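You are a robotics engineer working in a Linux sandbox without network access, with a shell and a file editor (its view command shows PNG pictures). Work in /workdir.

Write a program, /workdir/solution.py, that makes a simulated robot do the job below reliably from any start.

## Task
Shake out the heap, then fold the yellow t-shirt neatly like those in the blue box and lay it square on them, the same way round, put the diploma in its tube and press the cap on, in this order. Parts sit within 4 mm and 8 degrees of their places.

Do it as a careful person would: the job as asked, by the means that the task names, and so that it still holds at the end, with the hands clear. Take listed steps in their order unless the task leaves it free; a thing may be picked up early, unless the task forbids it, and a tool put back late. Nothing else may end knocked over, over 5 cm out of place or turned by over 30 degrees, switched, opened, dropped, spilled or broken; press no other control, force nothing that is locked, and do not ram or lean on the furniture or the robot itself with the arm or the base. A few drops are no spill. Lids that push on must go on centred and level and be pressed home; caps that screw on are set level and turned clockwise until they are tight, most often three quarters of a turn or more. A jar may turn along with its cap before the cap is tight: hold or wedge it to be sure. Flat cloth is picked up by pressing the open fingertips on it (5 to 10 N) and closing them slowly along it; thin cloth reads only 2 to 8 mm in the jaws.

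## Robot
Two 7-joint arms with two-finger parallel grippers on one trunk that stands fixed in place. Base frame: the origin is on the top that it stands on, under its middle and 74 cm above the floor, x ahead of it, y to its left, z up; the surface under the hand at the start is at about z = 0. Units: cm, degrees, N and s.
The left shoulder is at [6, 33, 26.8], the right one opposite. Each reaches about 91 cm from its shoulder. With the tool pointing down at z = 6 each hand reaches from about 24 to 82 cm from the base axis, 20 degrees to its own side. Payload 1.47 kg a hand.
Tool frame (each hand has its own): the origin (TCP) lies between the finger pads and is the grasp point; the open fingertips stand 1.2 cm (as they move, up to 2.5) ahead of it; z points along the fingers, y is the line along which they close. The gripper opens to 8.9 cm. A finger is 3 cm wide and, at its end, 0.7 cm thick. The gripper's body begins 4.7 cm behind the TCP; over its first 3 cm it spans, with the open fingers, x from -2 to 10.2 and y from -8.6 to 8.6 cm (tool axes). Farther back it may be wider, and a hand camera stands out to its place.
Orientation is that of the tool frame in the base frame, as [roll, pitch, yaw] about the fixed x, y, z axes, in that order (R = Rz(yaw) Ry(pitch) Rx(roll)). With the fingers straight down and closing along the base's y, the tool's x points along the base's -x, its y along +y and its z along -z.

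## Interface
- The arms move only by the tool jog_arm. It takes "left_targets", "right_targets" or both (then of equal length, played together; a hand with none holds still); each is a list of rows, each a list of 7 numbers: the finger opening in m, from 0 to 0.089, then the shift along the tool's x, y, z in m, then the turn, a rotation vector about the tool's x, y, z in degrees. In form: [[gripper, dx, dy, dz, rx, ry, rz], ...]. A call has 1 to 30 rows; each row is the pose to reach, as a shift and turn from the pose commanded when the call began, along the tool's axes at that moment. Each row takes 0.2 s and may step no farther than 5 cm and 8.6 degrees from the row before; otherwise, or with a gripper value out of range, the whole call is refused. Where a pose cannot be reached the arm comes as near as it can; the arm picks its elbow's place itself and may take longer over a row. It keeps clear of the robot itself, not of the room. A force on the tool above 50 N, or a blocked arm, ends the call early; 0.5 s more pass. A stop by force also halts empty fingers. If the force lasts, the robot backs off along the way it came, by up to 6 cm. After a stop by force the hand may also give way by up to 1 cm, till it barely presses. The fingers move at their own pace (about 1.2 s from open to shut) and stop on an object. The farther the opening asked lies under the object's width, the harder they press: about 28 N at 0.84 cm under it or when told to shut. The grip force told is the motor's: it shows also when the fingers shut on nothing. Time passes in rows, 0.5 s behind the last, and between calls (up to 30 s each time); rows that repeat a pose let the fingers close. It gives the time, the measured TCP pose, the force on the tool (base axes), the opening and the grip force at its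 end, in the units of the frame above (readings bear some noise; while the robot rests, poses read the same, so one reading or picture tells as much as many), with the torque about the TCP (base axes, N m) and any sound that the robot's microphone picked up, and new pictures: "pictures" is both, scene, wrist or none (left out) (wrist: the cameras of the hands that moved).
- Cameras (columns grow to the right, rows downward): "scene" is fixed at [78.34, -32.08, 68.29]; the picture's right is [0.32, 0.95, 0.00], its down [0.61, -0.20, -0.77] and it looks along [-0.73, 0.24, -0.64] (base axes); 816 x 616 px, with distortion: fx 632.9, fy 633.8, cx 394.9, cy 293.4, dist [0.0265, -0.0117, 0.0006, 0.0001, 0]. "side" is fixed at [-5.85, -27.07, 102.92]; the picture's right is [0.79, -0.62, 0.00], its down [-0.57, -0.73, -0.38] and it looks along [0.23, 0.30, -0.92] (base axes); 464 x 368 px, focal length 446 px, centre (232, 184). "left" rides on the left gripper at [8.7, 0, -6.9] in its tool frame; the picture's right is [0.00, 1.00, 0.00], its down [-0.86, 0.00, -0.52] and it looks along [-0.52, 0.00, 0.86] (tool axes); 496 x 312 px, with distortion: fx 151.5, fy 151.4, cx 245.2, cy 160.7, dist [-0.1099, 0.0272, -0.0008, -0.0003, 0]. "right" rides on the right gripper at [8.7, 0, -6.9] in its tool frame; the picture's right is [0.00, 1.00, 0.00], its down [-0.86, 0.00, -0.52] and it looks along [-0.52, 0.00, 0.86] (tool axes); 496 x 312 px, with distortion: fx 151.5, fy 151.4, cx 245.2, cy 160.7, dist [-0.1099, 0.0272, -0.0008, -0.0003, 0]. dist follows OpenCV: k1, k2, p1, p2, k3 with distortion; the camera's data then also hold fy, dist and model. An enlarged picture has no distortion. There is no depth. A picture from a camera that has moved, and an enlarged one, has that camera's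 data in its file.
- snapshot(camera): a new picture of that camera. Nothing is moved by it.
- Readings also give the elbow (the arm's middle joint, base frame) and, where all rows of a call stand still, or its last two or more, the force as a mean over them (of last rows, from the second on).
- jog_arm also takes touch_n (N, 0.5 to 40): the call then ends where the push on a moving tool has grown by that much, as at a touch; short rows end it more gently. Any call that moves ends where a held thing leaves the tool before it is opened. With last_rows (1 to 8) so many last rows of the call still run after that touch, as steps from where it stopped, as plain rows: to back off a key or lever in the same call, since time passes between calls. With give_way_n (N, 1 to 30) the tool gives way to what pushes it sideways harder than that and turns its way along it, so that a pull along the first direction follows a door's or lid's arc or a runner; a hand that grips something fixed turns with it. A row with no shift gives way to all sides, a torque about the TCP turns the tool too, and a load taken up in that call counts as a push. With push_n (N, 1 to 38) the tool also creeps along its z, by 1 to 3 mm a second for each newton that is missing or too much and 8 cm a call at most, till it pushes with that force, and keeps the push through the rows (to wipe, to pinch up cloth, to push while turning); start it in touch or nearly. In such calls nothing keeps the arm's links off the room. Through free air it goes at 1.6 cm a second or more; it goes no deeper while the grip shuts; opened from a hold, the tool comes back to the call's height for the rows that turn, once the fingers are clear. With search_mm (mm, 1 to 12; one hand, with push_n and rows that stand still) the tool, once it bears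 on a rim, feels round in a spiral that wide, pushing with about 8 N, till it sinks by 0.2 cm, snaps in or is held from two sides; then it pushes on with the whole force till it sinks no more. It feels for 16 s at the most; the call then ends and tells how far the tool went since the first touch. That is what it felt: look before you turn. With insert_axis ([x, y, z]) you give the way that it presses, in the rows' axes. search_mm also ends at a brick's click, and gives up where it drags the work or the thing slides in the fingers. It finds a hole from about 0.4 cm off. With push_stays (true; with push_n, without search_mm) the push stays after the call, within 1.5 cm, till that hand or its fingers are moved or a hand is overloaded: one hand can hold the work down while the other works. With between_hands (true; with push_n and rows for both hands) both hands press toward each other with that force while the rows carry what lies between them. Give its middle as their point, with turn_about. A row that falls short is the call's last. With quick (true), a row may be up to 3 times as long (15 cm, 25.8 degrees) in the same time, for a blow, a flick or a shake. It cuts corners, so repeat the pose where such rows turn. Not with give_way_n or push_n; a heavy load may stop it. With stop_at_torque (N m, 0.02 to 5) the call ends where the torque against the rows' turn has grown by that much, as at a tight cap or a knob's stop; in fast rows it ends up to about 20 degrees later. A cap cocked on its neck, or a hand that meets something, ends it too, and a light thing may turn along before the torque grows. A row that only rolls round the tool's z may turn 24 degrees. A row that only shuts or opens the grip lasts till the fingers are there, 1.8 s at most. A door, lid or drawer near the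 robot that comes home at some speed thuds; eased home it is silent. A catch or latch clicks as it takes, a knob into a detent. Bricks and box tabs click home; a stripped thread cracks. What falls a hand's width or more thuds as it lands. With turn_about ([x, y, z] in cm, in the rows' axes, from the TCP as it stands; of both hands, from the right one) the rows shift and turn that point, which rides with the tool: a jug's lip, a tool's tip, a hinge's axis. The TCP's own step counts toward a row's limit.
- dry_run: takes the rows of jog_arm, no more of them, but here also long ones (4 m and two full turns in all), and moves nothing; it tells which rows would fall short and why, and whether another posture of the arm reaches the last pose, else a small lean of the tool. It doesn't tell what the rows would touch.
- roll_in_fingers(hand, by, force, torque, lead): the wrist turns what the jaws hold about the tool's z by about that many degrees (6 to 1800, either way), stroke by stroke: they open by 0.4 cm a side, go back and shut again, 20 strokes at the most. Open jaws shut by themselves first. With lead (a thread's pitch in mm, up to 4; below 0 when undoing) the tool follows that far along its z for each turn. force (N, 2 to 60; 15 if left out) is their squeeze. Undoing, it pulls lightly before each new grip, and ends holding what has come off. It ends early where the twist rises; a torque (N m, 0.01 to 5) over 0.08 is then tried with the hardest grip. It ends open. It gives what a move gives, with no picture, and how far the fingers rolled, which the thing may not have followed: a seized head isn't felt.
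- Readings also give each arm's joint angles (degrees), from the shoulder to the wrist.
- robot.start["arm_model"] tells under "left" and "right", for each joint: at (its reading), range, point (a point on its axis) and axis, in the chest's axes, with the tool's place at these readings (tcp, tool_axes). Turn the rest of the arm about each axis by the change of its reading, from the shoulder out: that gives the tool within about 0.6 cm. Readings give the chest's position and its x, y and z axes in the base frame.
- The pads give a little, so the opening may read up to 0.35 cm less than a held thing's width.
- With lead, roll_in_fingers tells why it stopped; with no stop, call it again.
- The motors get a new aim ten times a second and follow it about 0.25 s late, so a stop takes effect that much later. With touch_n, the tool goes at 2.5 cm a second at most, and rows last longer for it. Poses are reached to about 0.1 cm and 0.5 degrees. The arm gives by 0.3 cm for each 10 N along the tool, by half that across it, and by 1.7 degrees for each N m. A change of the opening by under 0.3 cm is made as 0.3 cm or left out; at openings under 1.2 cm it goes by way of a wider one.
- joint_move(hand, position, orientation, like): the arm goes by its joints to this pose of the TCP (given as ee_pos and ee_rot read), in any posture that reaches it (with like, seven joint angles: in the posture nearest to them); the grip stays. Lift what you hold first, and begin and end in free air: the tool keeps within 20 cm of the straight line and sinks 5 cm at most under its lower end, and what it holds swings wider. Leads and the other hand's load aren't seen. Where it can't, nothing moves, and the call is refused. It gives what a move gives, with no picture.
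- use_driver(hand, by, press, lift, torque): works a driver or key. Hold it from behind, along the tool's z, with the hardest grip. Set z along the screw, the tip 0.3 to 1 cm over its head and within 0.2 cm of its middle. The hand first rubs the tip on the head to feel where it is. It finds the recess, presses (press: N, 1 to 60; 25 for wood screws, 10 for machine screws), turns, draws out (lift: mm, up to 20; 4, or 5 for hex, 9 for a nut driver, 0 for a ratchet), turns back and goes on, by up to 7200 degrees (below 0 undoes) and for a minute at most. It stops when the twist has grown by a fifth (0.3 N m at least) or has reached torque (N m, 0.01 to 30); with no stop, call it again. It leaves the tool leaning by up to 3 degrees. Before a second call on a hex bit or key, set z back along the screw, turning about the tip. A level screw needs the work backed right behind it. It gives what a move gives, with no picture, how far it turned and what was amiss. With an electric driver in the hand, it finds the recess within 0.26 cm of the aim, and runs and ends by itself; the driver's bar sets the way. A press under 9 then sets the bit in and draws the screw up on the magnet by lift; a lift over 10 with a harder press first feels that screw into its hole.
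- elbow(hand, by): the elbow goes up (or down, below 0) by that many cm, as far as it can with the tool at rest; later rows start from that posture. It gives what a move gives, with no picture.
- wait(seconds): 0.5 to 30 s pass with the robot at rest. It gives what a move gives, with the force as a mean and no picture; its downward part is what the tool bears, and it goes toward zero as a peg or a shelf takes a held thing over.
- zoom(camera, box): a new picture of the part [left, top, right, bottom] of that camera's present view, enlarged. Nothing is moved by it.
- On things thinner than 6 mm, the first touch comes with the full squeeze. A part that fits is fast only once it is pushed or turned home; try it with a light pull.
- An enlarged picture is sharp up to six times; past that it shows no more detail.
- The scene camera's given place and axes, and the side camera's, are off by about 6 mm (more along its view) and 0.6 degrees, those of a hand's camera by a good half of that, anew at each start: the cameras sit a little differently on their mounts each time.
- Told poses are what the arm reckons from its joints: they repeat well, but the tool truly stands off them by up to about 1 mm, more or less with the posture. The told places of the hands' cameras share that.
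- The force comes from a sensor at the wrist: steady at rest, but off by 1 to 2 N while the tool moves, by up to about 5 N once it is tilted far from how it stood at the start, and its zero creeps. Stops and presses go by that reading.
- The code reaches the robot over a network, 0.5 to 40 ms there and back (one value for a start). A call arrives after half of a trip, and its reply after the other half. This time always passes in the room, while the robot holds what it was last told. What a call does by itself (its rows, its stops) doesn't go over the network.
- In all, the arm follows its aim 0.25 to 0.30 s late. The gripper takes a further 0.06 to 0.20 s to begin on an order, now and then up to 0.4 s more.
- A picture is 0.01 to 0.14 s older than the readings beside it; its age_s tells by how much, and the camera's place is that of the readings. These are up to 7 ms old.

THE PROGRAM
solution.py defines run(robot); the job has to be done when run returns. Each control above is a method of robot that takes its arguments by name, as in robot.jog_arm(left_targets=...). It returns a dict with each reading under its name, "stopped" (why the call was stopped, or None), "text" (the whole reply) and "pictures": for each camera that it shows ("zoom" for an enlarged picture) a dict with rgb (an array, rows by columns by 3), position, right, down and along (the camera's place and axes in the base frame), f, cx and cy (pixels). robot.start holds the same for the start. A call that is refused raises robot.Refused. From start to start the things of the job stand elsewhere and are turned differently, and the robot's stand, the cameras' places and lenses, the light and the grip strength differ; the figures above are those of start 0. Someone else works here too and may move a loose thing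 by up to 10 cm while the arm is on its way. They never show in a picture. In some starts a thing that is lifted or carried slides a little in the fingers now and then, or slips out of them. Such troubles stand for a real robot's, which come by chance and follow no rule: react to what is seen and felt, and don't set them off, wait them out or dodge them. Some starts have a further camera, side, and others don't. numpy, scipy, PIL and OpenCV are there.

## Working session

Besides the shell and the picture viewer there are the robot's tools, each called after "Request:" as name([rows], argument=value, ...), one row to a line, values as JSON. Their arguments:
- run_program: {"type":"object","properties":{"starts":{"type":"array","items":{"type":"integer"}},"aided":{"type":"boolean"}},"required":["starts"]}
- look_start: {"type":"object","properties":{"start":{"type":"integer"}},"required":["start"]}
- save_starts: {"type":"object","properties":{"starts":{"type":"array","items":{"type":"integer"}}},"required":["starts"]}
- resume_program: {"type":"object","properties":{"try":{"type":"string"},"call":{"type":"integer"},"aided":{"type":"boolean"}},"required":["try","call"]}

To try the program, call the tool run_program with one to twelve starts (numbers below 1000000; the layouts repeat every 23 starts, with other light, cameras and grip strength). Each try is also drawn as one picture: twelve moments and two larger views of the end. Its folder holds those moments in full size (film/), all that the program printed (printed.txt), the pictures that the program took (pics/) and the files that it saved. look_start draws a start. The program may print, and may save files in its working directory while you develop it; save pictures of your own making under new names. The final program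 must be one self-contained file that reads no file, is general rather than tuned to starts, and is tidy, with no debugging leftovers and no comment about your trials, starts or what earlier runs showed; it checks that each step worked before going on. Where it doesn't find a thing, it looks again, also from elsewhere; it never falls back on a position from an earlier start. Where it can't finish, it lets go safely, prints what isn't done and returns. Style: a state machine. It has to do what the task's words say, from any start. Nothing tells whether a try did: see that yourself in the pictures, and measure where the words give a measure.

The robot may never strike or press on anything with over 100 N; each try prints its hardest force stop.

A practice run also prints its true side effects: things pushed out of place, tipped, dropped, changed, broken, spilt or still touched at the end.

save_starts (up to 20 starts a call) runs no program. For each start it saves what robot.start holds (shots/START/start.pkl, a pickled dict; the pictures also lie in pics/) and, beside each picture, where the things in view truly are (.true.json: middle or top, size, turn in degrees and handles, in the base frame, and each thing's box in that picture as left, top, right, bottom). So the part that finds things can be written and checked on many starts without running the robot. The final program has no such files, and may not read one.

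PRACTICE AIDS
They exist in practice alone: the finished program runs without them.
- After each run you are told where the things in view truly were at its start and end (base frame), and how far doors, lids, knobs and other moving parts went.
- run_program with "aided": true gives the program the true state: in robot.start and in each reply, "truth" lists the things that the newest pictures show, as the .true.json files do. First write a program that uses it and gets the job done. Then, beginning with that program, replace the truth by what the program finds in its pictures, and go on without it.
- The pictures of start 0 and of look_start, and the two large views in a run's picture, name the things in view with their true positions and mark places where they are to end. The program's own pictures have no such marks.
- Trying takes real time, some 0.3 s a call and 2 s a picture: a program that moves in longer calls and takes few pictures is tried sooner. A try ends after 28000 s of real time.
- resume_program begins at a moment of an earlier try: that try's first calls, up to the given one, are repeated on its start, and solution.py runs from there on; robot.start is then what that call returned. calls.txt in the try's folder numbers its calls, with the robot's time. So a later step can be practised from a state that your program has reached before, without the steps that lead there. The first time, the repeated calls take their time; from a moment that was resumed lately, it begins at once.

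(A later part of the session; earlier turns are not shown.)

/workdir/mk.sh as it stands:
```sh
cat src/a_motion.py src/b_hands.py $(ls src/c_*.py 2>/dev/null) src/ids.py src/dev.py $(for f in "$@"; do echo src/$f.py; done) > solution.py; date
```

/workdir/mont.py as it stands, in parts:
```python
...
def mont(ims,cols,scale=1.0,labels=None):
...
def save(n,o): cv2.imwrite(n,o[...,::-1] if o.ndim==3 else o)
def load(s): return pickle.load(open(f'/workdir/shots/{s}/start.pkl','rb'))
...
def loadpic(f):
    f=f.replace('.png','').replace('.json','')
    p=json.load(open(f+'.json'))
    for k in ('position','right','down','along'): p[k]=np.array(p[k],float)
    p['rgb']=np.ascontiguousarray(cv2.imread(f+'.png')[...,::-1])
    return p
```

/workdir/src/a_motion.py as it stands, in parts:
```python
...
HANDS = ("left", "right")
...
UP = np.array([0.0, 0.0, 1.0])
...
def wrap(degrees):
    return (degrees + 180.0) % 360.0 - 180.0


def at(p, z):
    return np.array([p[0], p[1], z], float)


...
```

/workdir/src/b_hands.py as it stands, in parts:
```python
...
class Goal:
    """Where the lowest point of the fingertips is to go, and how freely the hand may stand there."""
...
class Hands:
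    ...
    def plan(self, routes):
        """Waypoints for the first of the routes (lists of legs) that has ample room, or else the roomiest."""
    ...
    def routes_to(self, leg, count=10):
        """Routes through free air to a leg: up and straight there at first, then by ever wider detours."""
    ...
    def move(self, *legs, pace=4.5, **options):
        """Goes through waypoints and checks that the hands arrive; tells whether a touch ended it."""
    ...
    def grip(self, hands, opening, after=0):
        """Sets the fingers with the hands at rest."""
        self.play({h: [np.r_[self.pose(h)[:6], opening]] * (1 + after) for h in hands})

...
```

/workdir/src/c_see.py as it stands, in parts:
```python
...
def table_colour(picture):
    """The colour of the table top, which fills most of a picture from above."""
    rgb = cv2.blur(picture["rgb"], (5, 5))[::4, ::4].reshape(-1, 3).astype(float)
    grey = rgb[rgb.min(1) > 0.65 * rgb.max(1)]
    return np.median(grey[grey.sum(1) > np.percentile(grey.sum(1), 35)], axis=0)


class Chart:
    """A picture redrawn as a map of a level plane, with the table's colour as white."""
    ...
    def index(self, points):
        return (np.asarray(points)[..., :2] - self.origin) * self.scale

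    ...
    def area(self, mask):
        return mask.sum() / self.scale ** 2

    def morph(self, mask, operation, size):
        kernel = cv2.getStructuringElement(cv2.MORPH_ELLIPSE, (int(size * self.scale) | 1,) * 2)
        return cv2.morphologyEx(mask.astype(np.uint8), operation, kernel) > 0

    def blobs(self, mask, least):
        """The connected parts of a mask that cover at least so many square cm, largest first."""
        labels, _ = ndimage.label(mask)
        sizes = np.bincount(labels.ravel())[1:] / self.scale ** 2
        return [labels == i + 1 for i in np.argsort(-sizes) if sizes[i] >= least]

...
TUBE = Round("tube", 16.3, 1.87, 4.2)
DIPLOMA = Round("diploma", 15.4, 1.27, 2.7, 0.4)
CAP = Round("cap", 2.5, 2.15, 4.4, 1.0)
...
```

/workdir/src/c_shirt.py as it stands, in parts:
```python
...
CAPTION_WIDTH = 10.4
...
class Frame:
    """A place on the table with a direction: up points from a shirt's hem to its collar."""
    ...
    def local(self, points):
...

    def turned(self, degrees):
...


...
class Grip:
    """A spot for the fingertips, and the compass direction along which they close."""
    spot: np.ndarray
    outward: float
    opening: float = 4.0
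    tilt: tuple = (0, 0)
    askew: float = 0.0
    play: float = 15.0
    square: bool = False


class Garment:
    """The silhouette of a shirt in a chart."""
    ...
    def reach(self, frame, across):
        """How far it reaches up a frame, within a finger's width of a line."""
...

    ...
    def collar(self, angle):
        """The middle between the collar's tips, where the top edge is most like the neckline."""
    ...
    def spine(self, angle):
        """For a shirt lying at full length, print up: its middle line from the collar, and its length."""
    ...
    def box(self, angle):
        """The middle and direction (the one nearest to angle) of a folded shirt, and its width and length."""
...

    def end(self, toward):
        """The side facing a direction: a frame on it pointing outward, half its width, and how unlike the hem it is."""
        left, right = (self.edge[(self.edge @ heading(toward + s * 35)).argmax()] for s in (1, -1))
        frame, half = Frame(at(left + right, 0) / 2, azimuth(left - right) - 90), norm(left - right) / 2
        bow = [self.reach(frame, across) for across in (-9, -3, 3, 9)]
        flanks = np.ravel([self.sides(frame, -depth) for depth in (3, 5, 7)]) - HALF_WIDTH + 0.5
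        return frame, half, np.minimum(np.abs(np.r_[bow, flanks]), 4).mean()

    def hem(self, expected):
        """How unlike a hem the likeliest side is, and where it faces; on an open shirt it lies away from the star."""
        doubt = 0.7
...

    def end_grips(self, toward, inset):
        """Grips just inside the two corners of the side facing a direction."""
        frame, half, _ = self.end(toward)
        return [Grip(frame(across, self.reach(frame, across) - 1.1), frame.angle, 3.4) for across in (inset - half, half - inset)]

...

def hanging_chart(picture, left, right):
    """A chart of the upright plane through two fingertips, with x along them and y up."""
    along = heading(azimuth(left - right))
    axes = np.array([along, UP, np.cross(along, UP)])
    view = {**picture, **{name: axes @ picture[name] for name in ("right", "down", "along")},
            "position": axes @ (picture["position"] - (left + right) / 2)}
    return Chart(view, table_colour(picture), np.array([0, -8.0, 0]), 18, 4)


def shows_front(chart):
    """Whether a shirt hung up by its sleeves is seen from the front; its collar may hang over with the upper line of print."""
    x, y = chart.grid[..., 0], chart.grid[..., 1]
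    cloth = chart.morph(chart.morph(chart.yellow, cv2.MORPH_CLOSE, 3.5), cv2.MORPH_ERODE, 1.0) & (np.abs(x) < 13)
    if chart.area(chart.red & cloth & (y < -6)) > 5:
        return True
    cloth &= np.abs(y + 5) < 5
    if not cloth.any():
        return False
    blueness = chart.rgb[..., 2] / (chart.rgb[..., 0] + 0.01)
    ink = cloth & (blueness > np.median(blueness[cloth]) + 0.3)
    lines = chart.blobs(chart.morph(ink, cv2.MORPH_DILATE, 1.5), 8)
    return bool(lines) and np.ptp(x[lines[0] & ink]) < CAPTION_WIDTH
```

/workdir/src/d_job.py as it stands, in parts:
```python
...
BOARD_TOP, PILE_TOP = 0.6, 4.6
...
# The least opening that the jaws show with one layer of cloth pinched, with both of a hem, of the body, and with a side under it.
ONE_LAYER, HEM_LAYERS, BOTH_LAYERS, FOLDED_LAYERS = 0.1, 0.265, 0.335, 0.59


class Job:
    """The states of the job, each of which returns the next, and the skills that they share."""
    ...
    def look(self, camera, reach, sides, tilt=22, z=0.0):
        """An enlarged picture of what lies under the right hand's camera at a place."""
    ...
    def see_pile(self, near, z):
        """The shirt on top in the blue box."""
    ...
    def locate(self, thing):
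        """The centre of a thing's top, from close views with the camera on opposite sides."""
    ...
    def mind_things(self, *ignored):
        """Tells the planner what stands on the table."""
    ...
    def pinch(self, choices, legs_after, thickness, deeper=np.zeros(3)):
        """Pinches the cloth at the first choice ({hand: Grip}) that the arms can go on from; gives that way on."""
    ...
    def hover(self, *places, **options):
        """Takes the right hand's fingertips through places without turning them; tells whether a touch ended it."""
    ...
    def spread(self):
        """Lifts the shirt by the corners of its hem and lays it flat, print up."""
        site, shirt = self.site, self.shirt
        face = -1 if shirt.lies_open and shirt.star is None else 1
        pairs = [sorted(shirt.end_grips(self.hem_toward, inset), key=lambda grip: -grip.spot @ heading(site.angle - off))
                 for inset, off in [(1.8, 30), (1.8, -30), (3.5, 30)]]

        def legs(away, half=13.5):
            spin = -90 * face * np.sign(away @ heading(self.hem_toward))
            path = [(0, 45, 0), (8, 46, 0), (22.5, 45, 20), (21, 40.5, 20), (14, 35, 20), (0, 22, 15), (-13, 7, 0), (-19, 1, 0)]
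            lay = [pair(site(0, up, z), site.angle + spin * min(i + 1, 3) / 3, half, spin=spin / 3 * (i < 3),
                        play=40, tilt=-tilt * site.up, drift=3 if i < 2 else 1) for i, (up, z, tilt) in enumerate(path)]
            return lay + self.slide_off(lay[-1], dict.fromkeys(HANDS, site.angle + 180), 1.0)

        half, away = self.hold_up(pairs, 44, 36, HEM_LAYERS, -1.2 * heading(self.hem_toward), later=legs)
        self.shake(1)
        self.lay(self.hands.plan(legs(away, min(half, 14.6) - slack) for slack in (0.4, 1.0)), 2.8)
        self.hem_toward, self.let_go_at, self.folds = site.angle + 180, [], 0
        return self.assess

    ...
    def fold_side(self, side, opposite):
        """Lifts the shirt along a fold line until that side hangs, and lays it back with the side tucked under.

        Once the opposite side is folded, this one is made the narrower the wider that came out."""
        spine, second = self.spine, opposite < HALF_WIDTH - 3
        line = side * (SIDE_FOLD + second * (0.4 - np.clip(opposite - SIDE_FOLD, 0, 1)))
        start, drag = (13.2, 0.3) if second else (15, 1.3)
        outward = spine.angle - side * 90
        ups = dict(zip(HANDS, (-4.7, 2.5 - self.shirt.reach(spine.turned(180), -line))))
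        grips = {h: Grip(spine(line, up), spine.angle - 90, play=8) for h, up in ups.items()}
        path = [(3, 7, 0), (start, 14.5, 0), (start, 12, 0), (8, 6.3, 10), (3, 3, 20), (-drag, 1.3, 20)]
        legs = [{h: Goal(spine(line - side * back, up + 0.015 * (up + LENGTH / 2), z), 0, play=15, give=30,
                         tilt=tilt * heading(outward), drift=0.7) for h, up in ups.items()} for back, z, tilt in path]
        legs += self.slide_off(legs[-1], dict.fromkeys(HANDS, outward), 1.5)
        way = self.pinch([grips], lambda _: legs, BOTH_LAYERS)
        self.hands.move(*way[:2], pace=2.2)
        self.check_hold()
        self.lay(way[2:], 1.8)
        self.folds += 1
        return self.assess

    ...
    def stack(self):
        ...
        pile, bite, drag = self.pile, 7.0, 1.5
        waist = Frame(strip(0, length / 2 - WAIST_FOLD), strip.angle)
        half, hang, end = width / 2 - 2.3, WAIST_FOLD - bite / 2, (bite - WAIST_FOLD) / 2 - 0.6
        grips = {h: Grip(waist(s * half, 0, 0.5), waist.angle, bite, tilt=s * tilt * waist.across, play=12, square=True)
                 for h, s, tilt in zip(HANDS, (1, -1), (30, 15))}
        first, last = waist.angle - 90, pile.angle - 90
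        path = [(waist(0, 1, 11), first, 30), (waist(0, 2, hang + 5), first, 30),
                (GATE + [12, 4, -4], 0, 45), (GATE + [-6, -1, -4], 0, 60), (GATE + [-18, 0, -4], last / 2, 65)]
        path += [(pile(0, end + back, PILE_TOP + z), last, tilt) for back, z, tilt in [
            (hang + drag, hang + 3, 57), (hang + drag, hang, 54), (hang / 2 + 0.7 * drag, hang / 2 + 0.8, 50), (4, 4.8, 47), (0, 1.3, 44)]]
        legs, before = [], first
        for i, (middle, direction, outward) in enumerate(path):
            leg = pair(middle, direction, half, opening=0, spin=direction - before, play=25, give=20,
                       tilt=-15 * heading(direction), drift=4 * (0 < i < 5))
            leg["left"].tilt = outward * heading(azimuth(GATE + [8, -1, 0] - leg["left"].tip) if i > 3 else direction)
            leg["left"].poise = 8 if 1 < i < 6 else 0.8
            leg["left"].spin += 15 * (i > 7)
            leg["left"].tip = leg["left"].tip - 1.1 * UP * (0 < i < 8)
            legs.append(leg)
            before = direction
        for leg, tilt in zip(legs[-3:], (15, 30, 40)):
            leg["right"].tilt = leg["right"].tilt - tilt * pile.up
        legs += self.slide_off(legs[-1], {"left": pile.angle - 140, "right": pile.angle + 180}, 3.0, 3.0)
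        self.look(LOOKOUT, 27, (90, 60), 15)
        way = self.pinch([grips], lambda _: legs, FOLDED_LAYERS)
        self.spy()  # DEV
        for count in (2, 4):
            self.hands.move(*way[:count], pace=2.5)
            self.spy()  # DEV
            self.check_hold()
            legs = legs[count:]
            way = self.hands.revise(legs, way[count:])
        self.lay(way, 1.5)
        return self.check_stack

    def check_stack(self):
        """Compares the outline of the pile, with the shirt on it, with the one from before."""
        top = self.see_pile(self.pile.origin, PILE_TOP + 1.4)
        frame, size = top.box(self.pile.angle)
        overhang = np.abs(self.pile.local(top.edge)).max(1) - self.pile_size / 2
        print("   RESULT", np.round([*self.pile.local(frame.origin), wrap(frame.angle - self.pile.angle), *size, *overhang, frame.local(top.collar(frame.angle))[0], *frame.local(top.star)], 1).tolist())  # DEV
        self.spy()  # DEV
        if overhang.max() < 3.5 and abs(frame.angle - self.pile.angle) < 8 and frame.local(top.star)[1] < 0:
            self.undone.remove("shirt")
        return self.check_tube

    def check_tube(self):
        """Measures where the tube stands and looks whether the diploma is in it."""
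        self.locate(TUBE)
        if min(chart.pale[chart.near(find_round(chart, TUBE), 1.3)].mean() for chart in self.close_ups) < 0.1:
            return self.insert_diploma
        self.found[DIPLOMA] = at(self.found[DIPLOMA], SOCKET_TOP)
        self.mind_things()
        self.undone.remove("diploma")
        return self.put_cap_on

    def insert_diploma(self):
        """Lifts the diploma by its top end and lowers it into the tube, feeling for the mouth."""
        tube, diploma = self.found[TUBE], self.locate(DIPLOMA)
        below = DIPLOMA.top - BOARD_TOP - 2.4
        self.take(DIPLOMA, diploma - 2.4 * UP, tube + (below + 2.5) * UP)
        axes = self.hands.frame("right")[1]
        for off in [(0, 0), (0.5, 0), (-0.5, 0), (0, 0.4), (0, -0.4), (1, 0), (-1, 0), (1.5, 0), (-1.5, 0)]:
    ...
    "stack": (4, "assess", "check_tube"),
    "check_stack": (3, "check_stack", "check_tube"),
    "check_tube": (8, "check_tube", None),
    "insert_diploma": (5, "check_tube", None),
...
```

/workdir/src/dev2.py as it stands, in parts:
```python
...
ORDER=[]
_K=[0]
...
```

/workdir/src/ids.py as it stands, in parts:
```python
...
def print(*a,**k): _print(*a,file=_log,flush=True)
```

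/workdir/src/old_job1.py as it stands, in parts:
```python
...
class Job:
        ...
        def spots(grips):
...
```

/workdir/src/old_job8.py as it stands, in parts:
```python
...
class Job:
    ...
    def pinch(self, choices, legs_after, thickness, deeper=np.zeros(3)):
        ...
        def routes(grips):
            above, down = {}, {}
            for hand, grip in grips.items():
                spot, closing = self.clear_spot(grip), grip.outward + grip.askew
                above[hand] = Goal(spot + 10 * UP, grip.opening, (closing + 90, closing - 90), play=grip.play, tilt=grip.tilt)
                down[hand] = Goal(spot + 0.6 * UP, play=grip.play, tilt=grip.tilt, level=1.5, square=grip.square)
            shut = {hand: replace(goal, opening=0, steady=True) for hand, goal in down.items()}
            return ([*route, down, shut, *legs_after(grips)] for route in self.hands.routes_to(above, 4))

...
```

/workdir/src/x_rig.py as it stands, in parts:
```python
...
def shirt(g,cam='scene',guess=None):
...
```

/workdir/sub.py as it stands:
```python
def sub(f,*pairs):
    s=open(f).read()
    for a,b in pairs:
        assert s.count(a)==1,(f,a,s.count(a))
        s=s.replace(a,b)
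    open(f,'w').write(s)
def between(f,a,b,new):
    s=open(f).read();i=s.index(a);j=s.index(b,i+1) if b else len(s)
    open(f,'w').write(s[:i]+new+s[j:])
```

View /workdir/v/a.png

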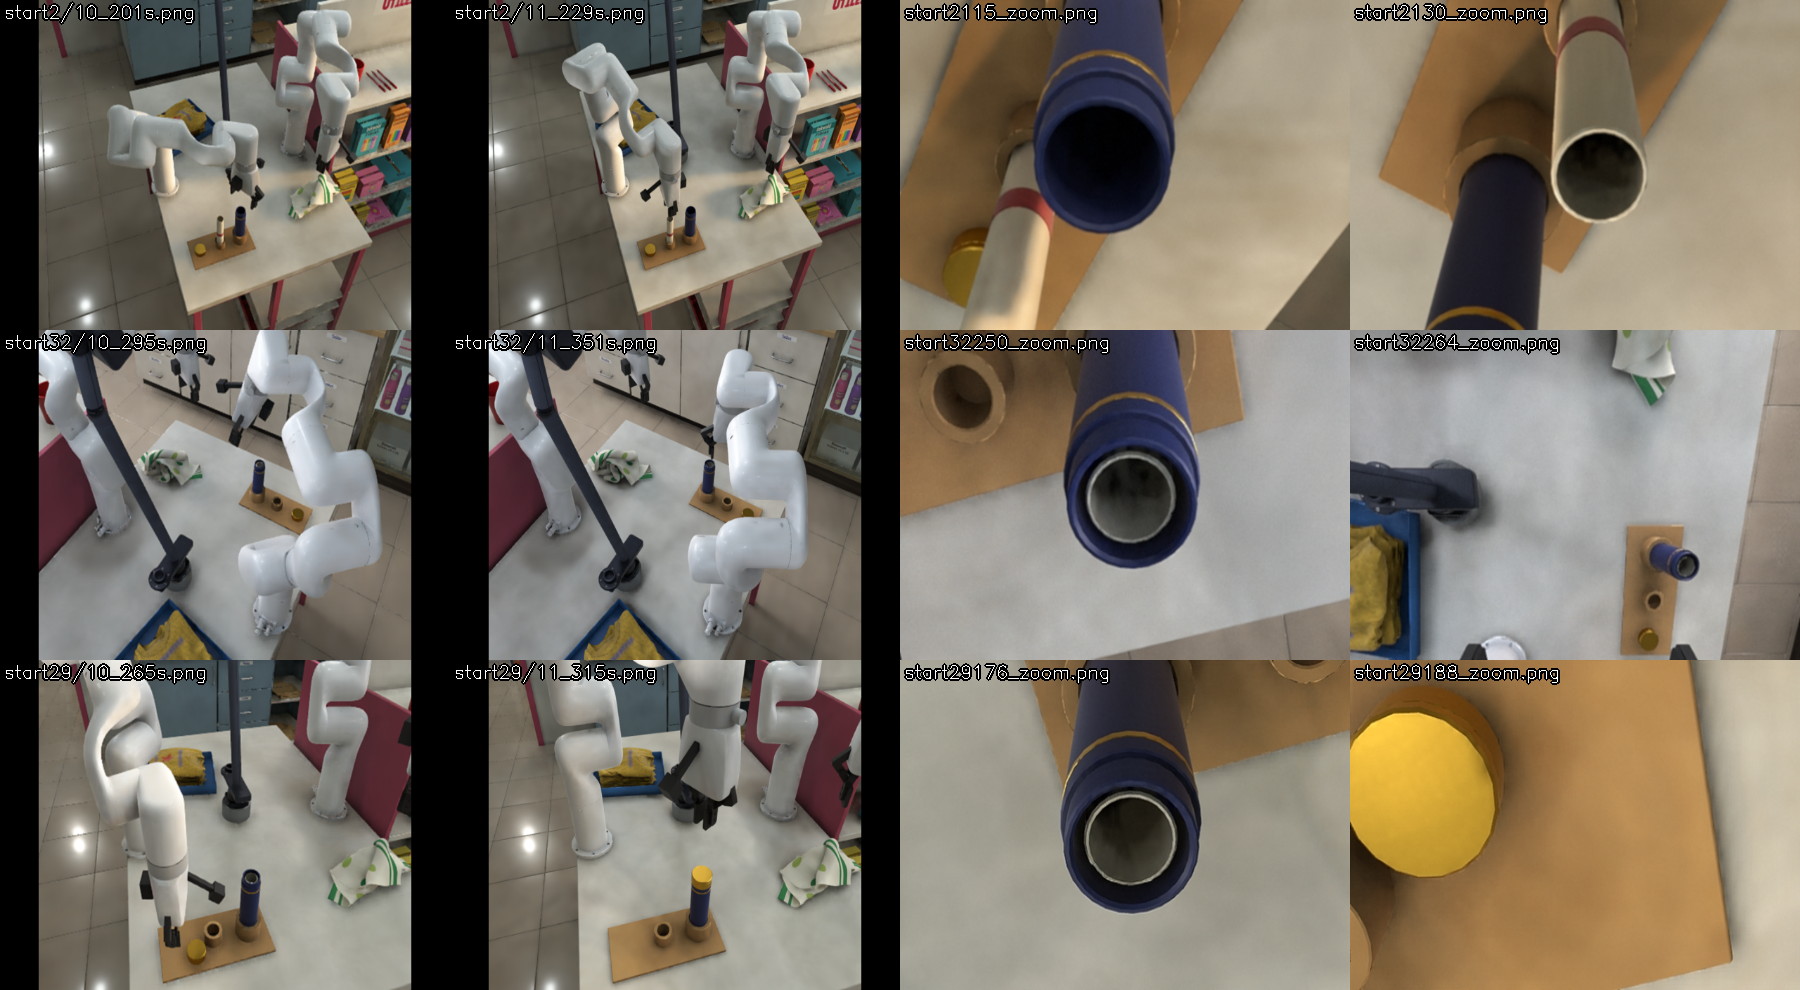

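```bash
cd /workdir; python - <<'E'
from mont import *
import glob
f=sorted(glob.glob('runs/022_start46/pics/*scene.png'))[:3];print(f)
ims=[cv2.resize(cv2.imread(x)[...,::-1],(600,450)) for x in f]
a=mont(ims,3)
fs=sorted(glob.glob('runs/021_start44/dbg*'))[:6]
b=mont([cv2.resize(cv2.imread(x)[...,::-1],(300,300)) for x in fs],6)
fs=sorted(glob.glob('runs/02[12]_start*/dbg_02.png'))
c=mont([cv2.resize(cv2.imread(x)[...,::-1],(225,225),interpolation=cv2.INTER_AREA) for x in fs],8,1,[x.split('start')[1][:2] for x in fs])
save('v/a.png',np.vstack([a,b,c]))
E
```

```text
['runs/022_start46/pics/000_scene.png', 'runs/022_start46/pics/021_scene.png', 'runs/022_start46/pics/024_scene.png']
```

View /workdir/v/a.png

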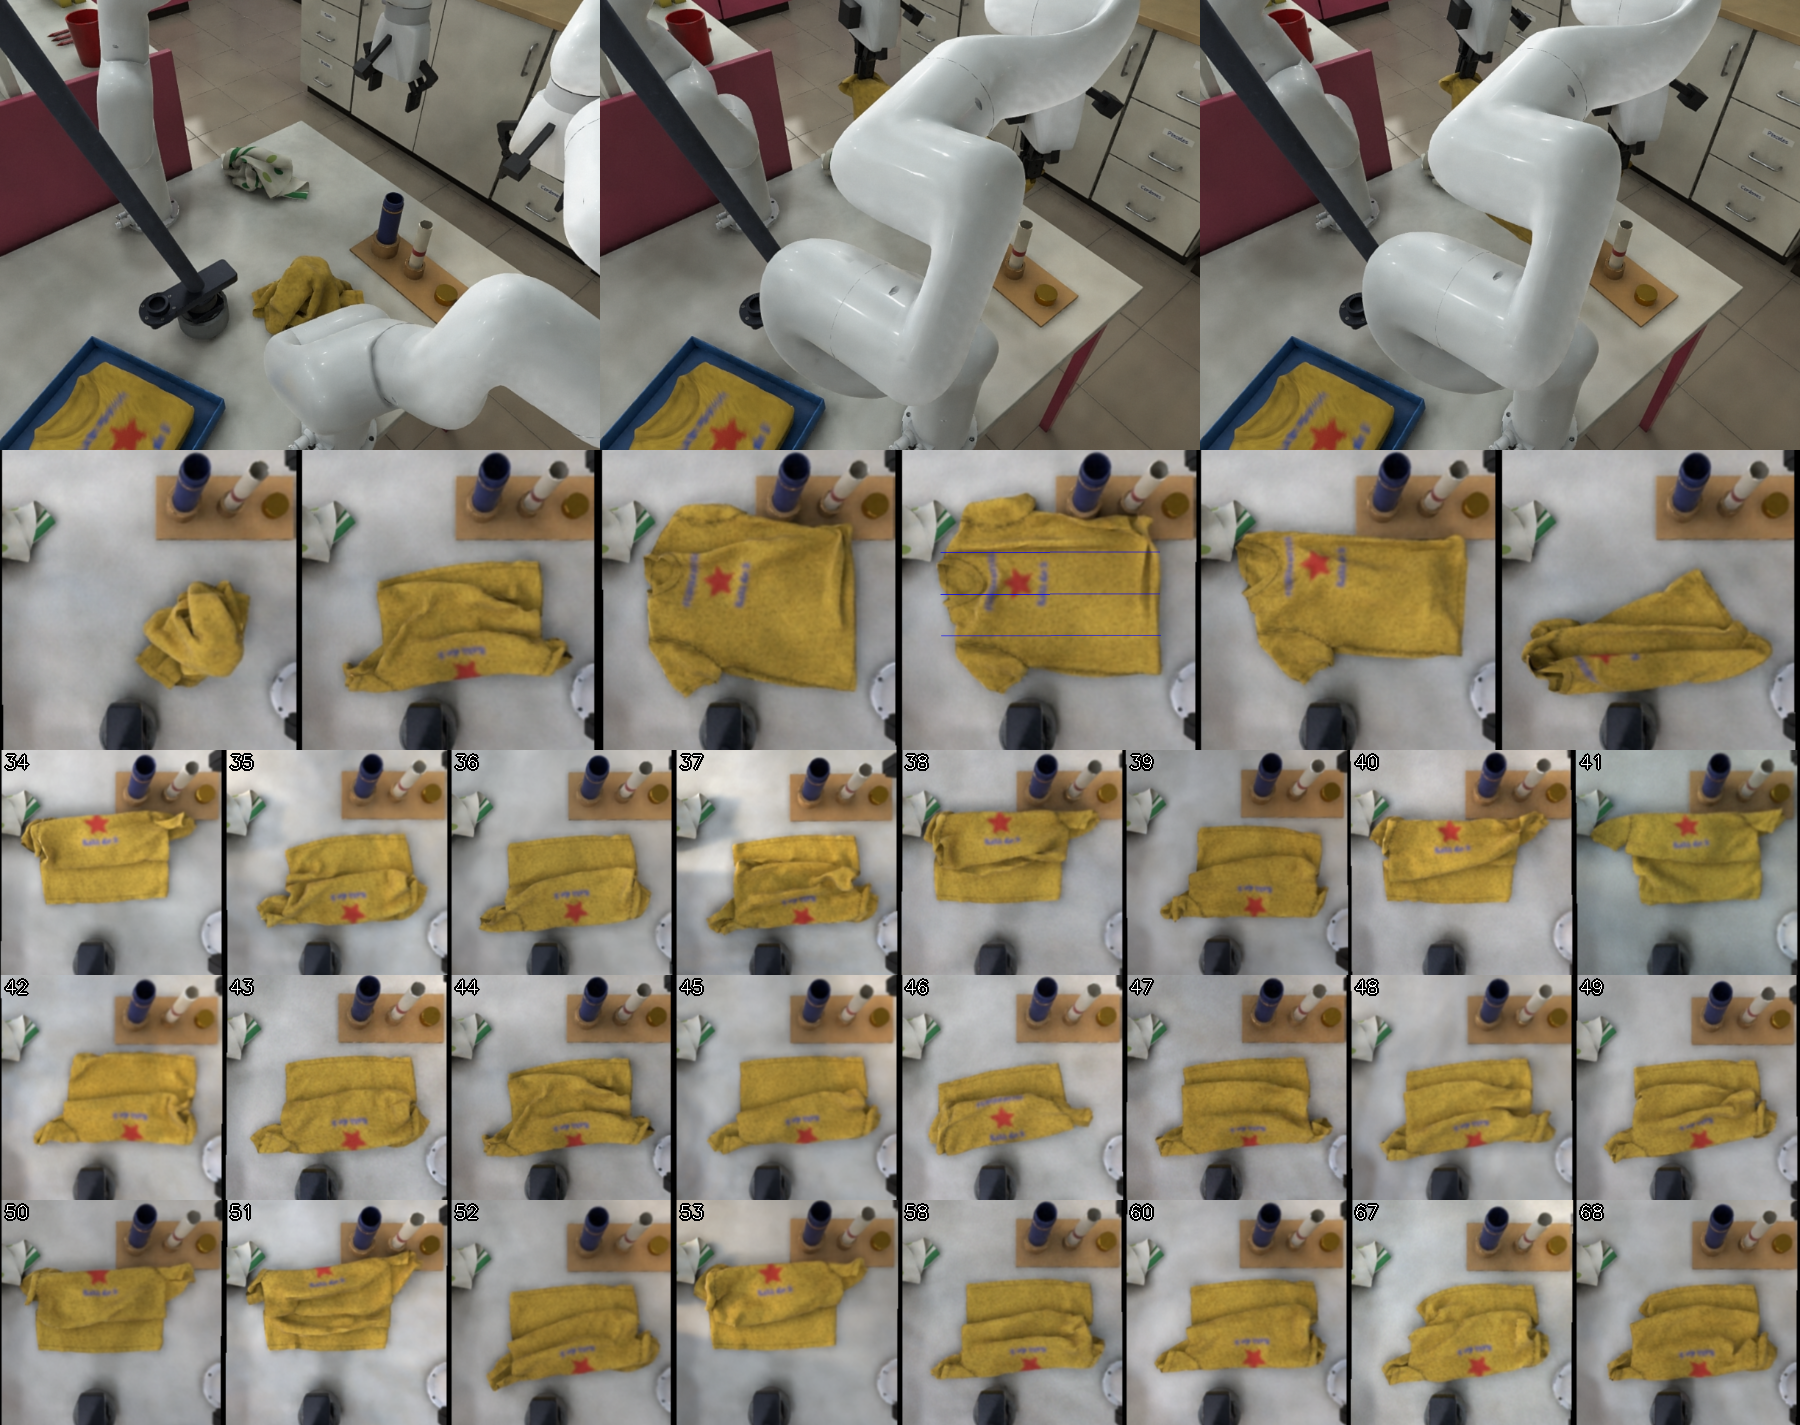

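```bash
cd /workdir; cp src/old_job8.py src/d_job.py; cp src/c_shirt.py src/old_shirt8.txt; python - <<'E'
from sub import *
sub('src/c_shirt.py',
("    square: bool = False\n","    square: bool = False\n    camera_sides: tuple = (90, -90)\n"),
('''    def end_grips(self, toward, inset):''','''    def hem_print_up(self, toward):
        """Whether the end facing a direction lies front up; if not, any print that shows is folded over toward it."""
        if self.star is None:
            return not self.lies_open
        across, up = Frame(self.star, toward).local(self.chart.grid)
        return self.lies_open or caption_width(self.chart, self.mask & (np.abs(up - 5.5) < 2.5), across) < CAPTION_WIDTH

    def end_grips(self, toward, inset):'''),
('''def hanging_chart(picture''','''def caption_width(chart, cloth, across):
    """How wide the largest line of print on a part of the cloth is; zero if there is none."""
    cloth = chart.morph(cloth, cv2.MORPH_ERODE, 1.0)
    if not cloth.any():
        return 0.0
    blueness = chart.rgb[..., 2] / (chart.rgb[..., 0] + 0.01)
    ink = cloth & (blueness > np.median(blueness[cloth]) + 0.3)
    lines = chart.blobs(chart.morph(ink, cv2.MORPH_DILATE, 1.5), 8)
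    return np.ptp(across[lines[0] & ink]) if lines else 0.0


def hanging_chart(picture'''))
s=open('src/c_shirt.py').read();i=s.index("    cloth = chart.morph(chart.morph(chart.yellow, cv2.MORPH_CLOSE, 3.5)")
open('src/c_shirt.py','w').write(s[:i]+'''    cloth = chart.morph(chart.yellow, cv2.MORPH_CLOSE, 3.5) & (np.abs(x) < 13.4)
    star = chart.red & chart.morph(cloth, cv2.MORPH_ERODE, 1.0) & (y < -6)
    return chart.area(star) > 5 or 0 < caption_width(chart, cloth & (np.abs(y + 5) < 5.4), x) < CAPTION_WIDTH
''')
sub('src/d_job.py',
("(closing + 90, closing - 90), play=grip.play, tilt=grip.tilt)","tuple(closing + side for side in grip.camera_sides),\n                                   play=grip.play, tilt=grip.tilt)"),
("        face = -1 if shirt.lies_open and shirt.star is None else 1\n","        face = 1 if shirt.hem_print_up(self.hem_toward) else -1\n"),
("        way = self.pinch([grips], lambda _: legs, FOLDED_LAYERS)\n","        camera_out = {**grips, \"left\": replace(grips[\"left\"], camera_sides=(-90,))}\n        way = self.pinch([camera_out, grips], lambda _: legs, FOLDED_LAYERS)\n"),
("pile(0, end + back, PILE_TOP + z)","pile(-0.3, end + back, PILE_TOP + z)"),
('''        ups = dict(zip(HANDS, (-4.7, 2.5 - self.shirt.reach(spine.turned(180), -line))))
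        grips = {h: Grip(spine(line, up), spine.angle - 90, play=8) for h, up in ups.items()}
''','''        spots = {"left": (line - 0.2 * side, -4.7), "right": (line, 2.5 - self.shirt.reach(spine.turned(180), -line))}
        grips = {h: Grip(spine(*spot), spine.angle - 90, play=8) for h, spot in spots.items()}
'''),
("Goal(spine(line - side * back,","Goal(spine(across - side * back,"),
("drift=0.7) for h, up in ups.items()}","drift=0.7) for h, (across, up) in spots.items()}"),
('''    "check_stack": (3, "check_stack", "check_tube"),
''','''    "check_stack": (6, "check_stack", "check_tube"),
    "pat_in": (3, "check_stack", "check_tube"),
'''))
between('src/d_job.py','    def check_stack(self):','    def check_tube(self):','''    def check_stack(self):
        """Compares the outline of the pile, with the shirt on it, with the one from before."""
        top = self.shirt = self.see_pile(self.pile.origin, PILE_TOP + 1)
        frame, size = top.box(self.pile.angle)
        overhang = top.bulge(self.pile, self.pile_size)[1]
        print("   RESULT", np.round([*self.pile.local(frame.origin), wrap(frame.angle - self.pile.angle), *size, overhang, frame.local(top.collar(frame.angle))[0], *frame.local(top.star)], 1).tolist())  # DEV
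        self.spy()  # DEV
        if overhang > PAT_FROM and self.visits["pat_in"] < 3:
            return self.pat_in
        if max(overhang, *abs(size - self.pile_size)) < 2.5 and abs(frame.angle - self.pile.angle) < 8 and frame.local(top.star)[1] < 0:
            self.undone.remove("shirt")
        return self.check_tube

    def pat_in(self):
        """Pushes the part of the shirt that sticks out farthest back over the pile."""
        edge, overhang = self.shirt.bulge(self.pile, self.pile_size)
        above = {"right": Goal(edge(0, overhang + 2.6, PILE_TOP + 7), 4.0, (edge.angle, edge.angle + 180), play=10, give=15)}
        legs = [{"right": Goal(edge(0, out, PILE_TOP + z), steady=True)}
                for out, z in [(overhang + 2.6, -0.4), (2.0, -0.4), (3.5, -0.4), (3.5, 7)]]
        way = self.hands.plan([*route, *legs] for route in self.hands.routes_to(above, 4))
        self.hands.move(*way[:-4])
        self.hands.move(*way[-4:-2], pace=1, touch_n=5)
        self.spy()  # DEV
        self.hands.move(*way[-2:], pace=2)
        return self.check_stack

''')
sub('src/d_job.py',("ONE_LAYER, HEM_LAYERS, BOTH_LAYERS, FOLDED_LAYERS = 0.1, 0.265, 0.335, 0.59\n","ONE_LAYER, HEM_LAYERS, BOTH_LAYERS, FOLDED_LAYERS = 0.1, 0.265, 0.335, 0.59\n# What sticks out over the pile's edge by more than this is patted in.\nPAT_FROM = 1.5\n"))
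sub('src/c_shirt.py',('''    def end(self, toward):''','''    def bulge(self, frame, size):
        """Where it sticks out farthest over a rectangle: a frame on that edge pointing outward, and how far."""
        edges = [Frame(frame.turned(90 * i)(0, size[1 - i % 2] / 2), frame.angle + 90 * i) for i in range(4)]
        edge = max(edges, key=lambda edge: edge.local(self.edge)[1].max())
        along, out = edge.local(self.edge)
        return Frame(edge(np.median(along[out > out.max() - 0.7]), 0), edge.angle), out.max()

    def end(self, toward):'''))
E
grep -n "def check_tube" -B3 -A3 src/d_job.py
cat > t_face.py <<'E'
import glob,json,re
from mont import *
G={};exec(''.join(open(f'src/{n}.py').read() for n in('a_motion','c_see','c_shirt')),G);globals().update({k:v for k,v in G.items() if k[0]!='_'})
O={};exec(''.join(open(f'src/{n}').read() for n in('a_motion.py','c_see.py','old_shirt8.txt')),O)
for d in sorted(glob.glob('runs/019*')+glob.glob('runs/02*')):
    Z=[f for f in sorted(glob.glob(d+'/pics/*_zoom.png')) if json.load(open(f[:-4]+'.json'))['position'][2]>49]
    white=table_colour(loadpic(Z[0]));out=[]
    for f in Z[2:]:
        p=loadpic(f);c=Chart(p,white,at(p['position'],.6),35);m=c.cloth()
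        if not m: continue
        g=Garment(c,m[0])
        if g.lies_open or g.star is None or g.spine(93)[0]: continue
        mis,t=min(g.hem(0),g.hem(180))
        if mis>1.7: continue
        a,u=Frame(g.star,t).local(c.grid)
        out.append('%s:%d:%.1f'%(f[-12:-9],t,caption_width(c,g.mask&(np.abs(u-5.5)<2.5),a)))
    print(d[5:],*out)
E
python t_face.py
```

```text
473-        self.hands.move(*way[-2:], pace=2)
474-        return self.check_stack
475-
476:    def check_tube(self):
477-        """Measures where the tube stands and looks whether the diploma is in it."""
478-        self.locate(TUBE)
479-        if min(chart.pale[chart.near(find_round(chart, TUBE), 1.3)].mean() for chart in self.close_ups) < 0.1:
019_start22 030:-171:0.0
019_start23 033:7:0.0
019_start24 030:-176:0.0 139:2:0.0
019_start25
019_start26
019_start27
019_start28 032:-177:8.6
019_start29
019_start30 070:-172:2.2
019_start31
019_start32
019_start33 203:-180:0.0
020_start0
020_start1
020_start10 121:-1:4.3 124:0:4.0 140:17:7.4 155:-187:4.9 191:-180:0.0
020_start12 226:0:0.0 244:-5:0.0 284:-204:8.6 354:4:8.9
020_start2
020_start3
020_start4
020_start5 217:-18:3.6 229:6:0.0 232:7:0.0 248:-23:5.0
020_start6
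020_start7 087:-169:9.7 131:-3:7.3 252:-170:0.0
020_start8 113:4:0.0
020_start9 216:8:0.0 293:-183:0.0
021_start34
021_start35 148:-155:0.0 167:-257:0.0 200:-175:7.2
021_start36 031:3:8.7
021_start37
021_start38
021_start39
021_start40
021_start41
021_start42
021_start43
021_start44 148:-195:0.0 163:-1:0.0
021_start45
022_start46 032:10:11.8
022_start47
022_start48
022_start49
022_start50
022_start51
022_start52
022_start53
022_start58
022_start60
022_start67
022_start68
```

```bash
cd /workdir; cat > t_front.py <<'E'
import glob,json,re
from mont import *
G={};exec(''.join(open(f'src/{n}.py').read() for n in('a_motion','c_see','c_shirt')),G)
O={};exec(''.join(open(f'src/{n}').read() for n in('a_motion.py','c_see.py','old_shirt8.txt')),O)
for d in sorted(glob.glob('runs/019*')+glob.glob('runs/02[12]*')):
    L=open(d+'/log.txt').read().split('\n');i=[i for i,l in enumerate(L) if l.startswith('   front')]
    if not i: continue
    t=[np.array(eval(x)) for x in re.findall(r'[lr]:(\[[^\]]*\])',L[i[0]-1])][:2]
    if len(t)<2: continue
    p=loadpic(sorted(glob.glob(d+'/pics/*scene.png'))[1]);c=G['hanging_chart'](p,*t)
    print(d[-2:],int(G['shows_front'](c)),int(O['shows_front'](c)),round(c.area(c.yellow)),end=' | ')
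E
python t_front.py; cat src/dev.py src/ids.py | cut -c1-260
cat > src/x_drop.py <<'E'
def _drop(s,thing,spot,to,share):
    s.mind_things(thing)
    above = {"right": Goal(spot + 4 * UP, thing.width + 1.8, play=90, give=0)}
    top=at(spot,to[2]);end=spot+(top-spot)*share if share<1 else top+(to-top)*(share-1)
    legs = [{"right": Goal(place, opening, steady=True)} for place, opening in [(spot, None), (at(spot,end[2]), thing.width - thing.squeeze), (end, None)]]
    way = s.hands.plan([*route, *legs] for route in s.hands.routes_to(above, 4))
    s.hands.move(*way[:-2]);s.hands.grip(["right"], thing.width - thing.squeeze, after=2)
    s.hands.move(*way[-2:], pace=2.5);s.hands.grip(["right"], thing.width+.5);s.hover(at(end,34))
    s.mind_things();s.look(np.array([38,-22,44.]),24,(20,60));s.spy()
def assess(s):
    k=_K[0]
    t=s.found[TUBE];d=s.locate(DIPLOMA);c=s.locate(CAP)
    _drop(s,CAP,at(c,1.0),t+3*UP,[.3,.5,.7,.9,1.1,1.25,.2,.4,.6,.8,1,1.2][k])
    _drop(s,DIPLOMA,d-2.4*UP,t+14.9*UP,[.4,.6,.8,1,1.15,1.3,1.45,1.6,1.75,.9,1.08,1.5][k])
    raise RuntimeError('end')
Job.assess=assess
ORDER[:]=range(12)
E
sh mk.sh d_job dev2 x_drop
```

```text
22 1 1 795 | 23 0 0 767 | 24 1 1 857 | 25 1 1 929 | 26 1 1 810 | 27 1 1 670 | 28 0 0 772 | 29 1 1 862 | 30 0 0 836 | 31 1 1 891 | 32 0 0 613 | 33 0 0 812 | 34 0 0 774 | 35 1 1 863 | 36 1 1 882 | 37 0 0 748 | 38 0 0 766 | 39 1 1 749 | 40 1 1 482 | 41 0 0 818 | 42 1 1 840 | 43 0 0 574 | 44 1 1 825 | 45 1 1 836 | 46 0 0 20 | 47 1 1 813 | 48 0 0 662 | 49 1 1 815 | 50 0 0 751 | 51 1 1 812 | 52 0 0 130 | 53 0 0 768 | 58 1 1 876 | 60 1 1 899 | 67 0 0 142 | 68 0 0 765 | 
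import time,traceback
_T0=time.time()
_MODEL={'arm_model': {'left': {'at': [34.95, 1.85, 11.2, 85.61, -0.34, 92.53, -133.79], 'range': [[-175.0, 175.0], [-116.0, 118.0], [-175.0, 175.0], [-3.0, 181.0], [-175.0, 175.0], [-95.0, 178.0], [-175.0, 175.0]], 'point': [[6.0, 33.0, 0.0], [6.0, 33.0, 0.0],
def _note(s,hands):
    l=s.last
    def one(h):
        p=s.pose(h)
        return f"{h[0]}:{np.round(p[:3],1).tolist()} {np.round(p[3:6]).astype(int).tolist()} F{l[h+'_force']} w{l[h+'_width']:.2f}".replace(', ',',')+(f' MISS{norm(hands[h][:3]-p[:3]):.1f}' if isinstance(hands,dict) and not l['stopped'] and norm(hands[h][:3]-p
    f=[x.name for x in traceback.extract_stack()[:-1] if x.name not in('play','move','go','grip','repose','follow','hover','<genexpr>')][-1]
    print(f"[{l['clock']:.1f}|{time.time()-_T0:.0f}] {f}",*[one(h) for h in hands],getattr(s,'info',''),(l['stopped'] or '').replace('the force on the tool changed by as much as was asked','touch').split(';')[0][:120],l.get('extra',''),'Q',*[str(np.round(l[h+'
Hands.note=_note
_init=Hands.__init__
def _init2(s,robot):
    if 'arm_model' not in robot.start:
        print('resumed',list(robot.start));st=dict(_MODEL);st.update(robot.start if 'left_ee_pos' in robot.start else robot.wait(seconds=.5));robot.start=st
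    _init(s,robot)
    for h in HANDS:
        if s.last[h+'_grasp_force']>3 or s.opening[h]<1.2: s.opening[h]=0.0
Hands.__init__=_init2
def truth(robot,cam):
    r=robot.snapshot(camera=cam)
    for t in r.get('truth',[]):
        if t['name']=='yellow t-shirt': print('   truth',{k:v for k,v in t.items() if k not in('name','box')})
    return r
def why(arm,q,w,things):
    b=arm.balls(q[None],w)[0];m=b[4:];r=RADII[4:];o=np.maximum(KEEP_OUT[:,0]-m[:,None],m[:,None]-KEEP_OUT[:,1])
    k=np.linalg.norm(np.maximum(o,0),axis=-1)-r[:,None]
    d={'post':gaps(m,r,POST[:,:3],POST[:,3]),'things':gaps(m,r,things[:,:3],things[:,3]) if len(things) else 9,'keep%d'%k.min(0).argmin():k.min(),'table':(m[:-2,2]-r[:-2]).min()+1.5,'self':gaps(b[WRIST],RADII[WRIST],b[ROOT],RADII[ROOT]),'lim':arm.spare(q[None]
    return ','.join(f'{n}={v:.1f}' for n,v in d.items() if v<2)
IDS={(78.3, -32.1): 0, (79.7, -27.4): 1, (128.7, -49.6): 2, (-55.2, -55.2): 3, (92.0, 44.0): 4, (72.3, 17.7): 5, (80.8, -35.8): 6, (75.9, 27.2): 7, (96.3, 46.3): 8, (91.3, -15.3): 9, (-47.8, -64.4): 10, (-53.0, -30.1): 11, (83.8, -27.0): 12, (87.3, 18.8): 13, 
def which(robot): return None if 'scene' not in robot.start.get('pictures',{}) else IDS.get(tuple(np.round(robot.start['pictures']['scene']['position'][:2],1).tolist()))

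_log=open('log.txt','w')
_print=print
def print(*a,**k): _print(*a,file=_log,flush=True)
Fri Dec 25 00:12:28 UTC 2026
```

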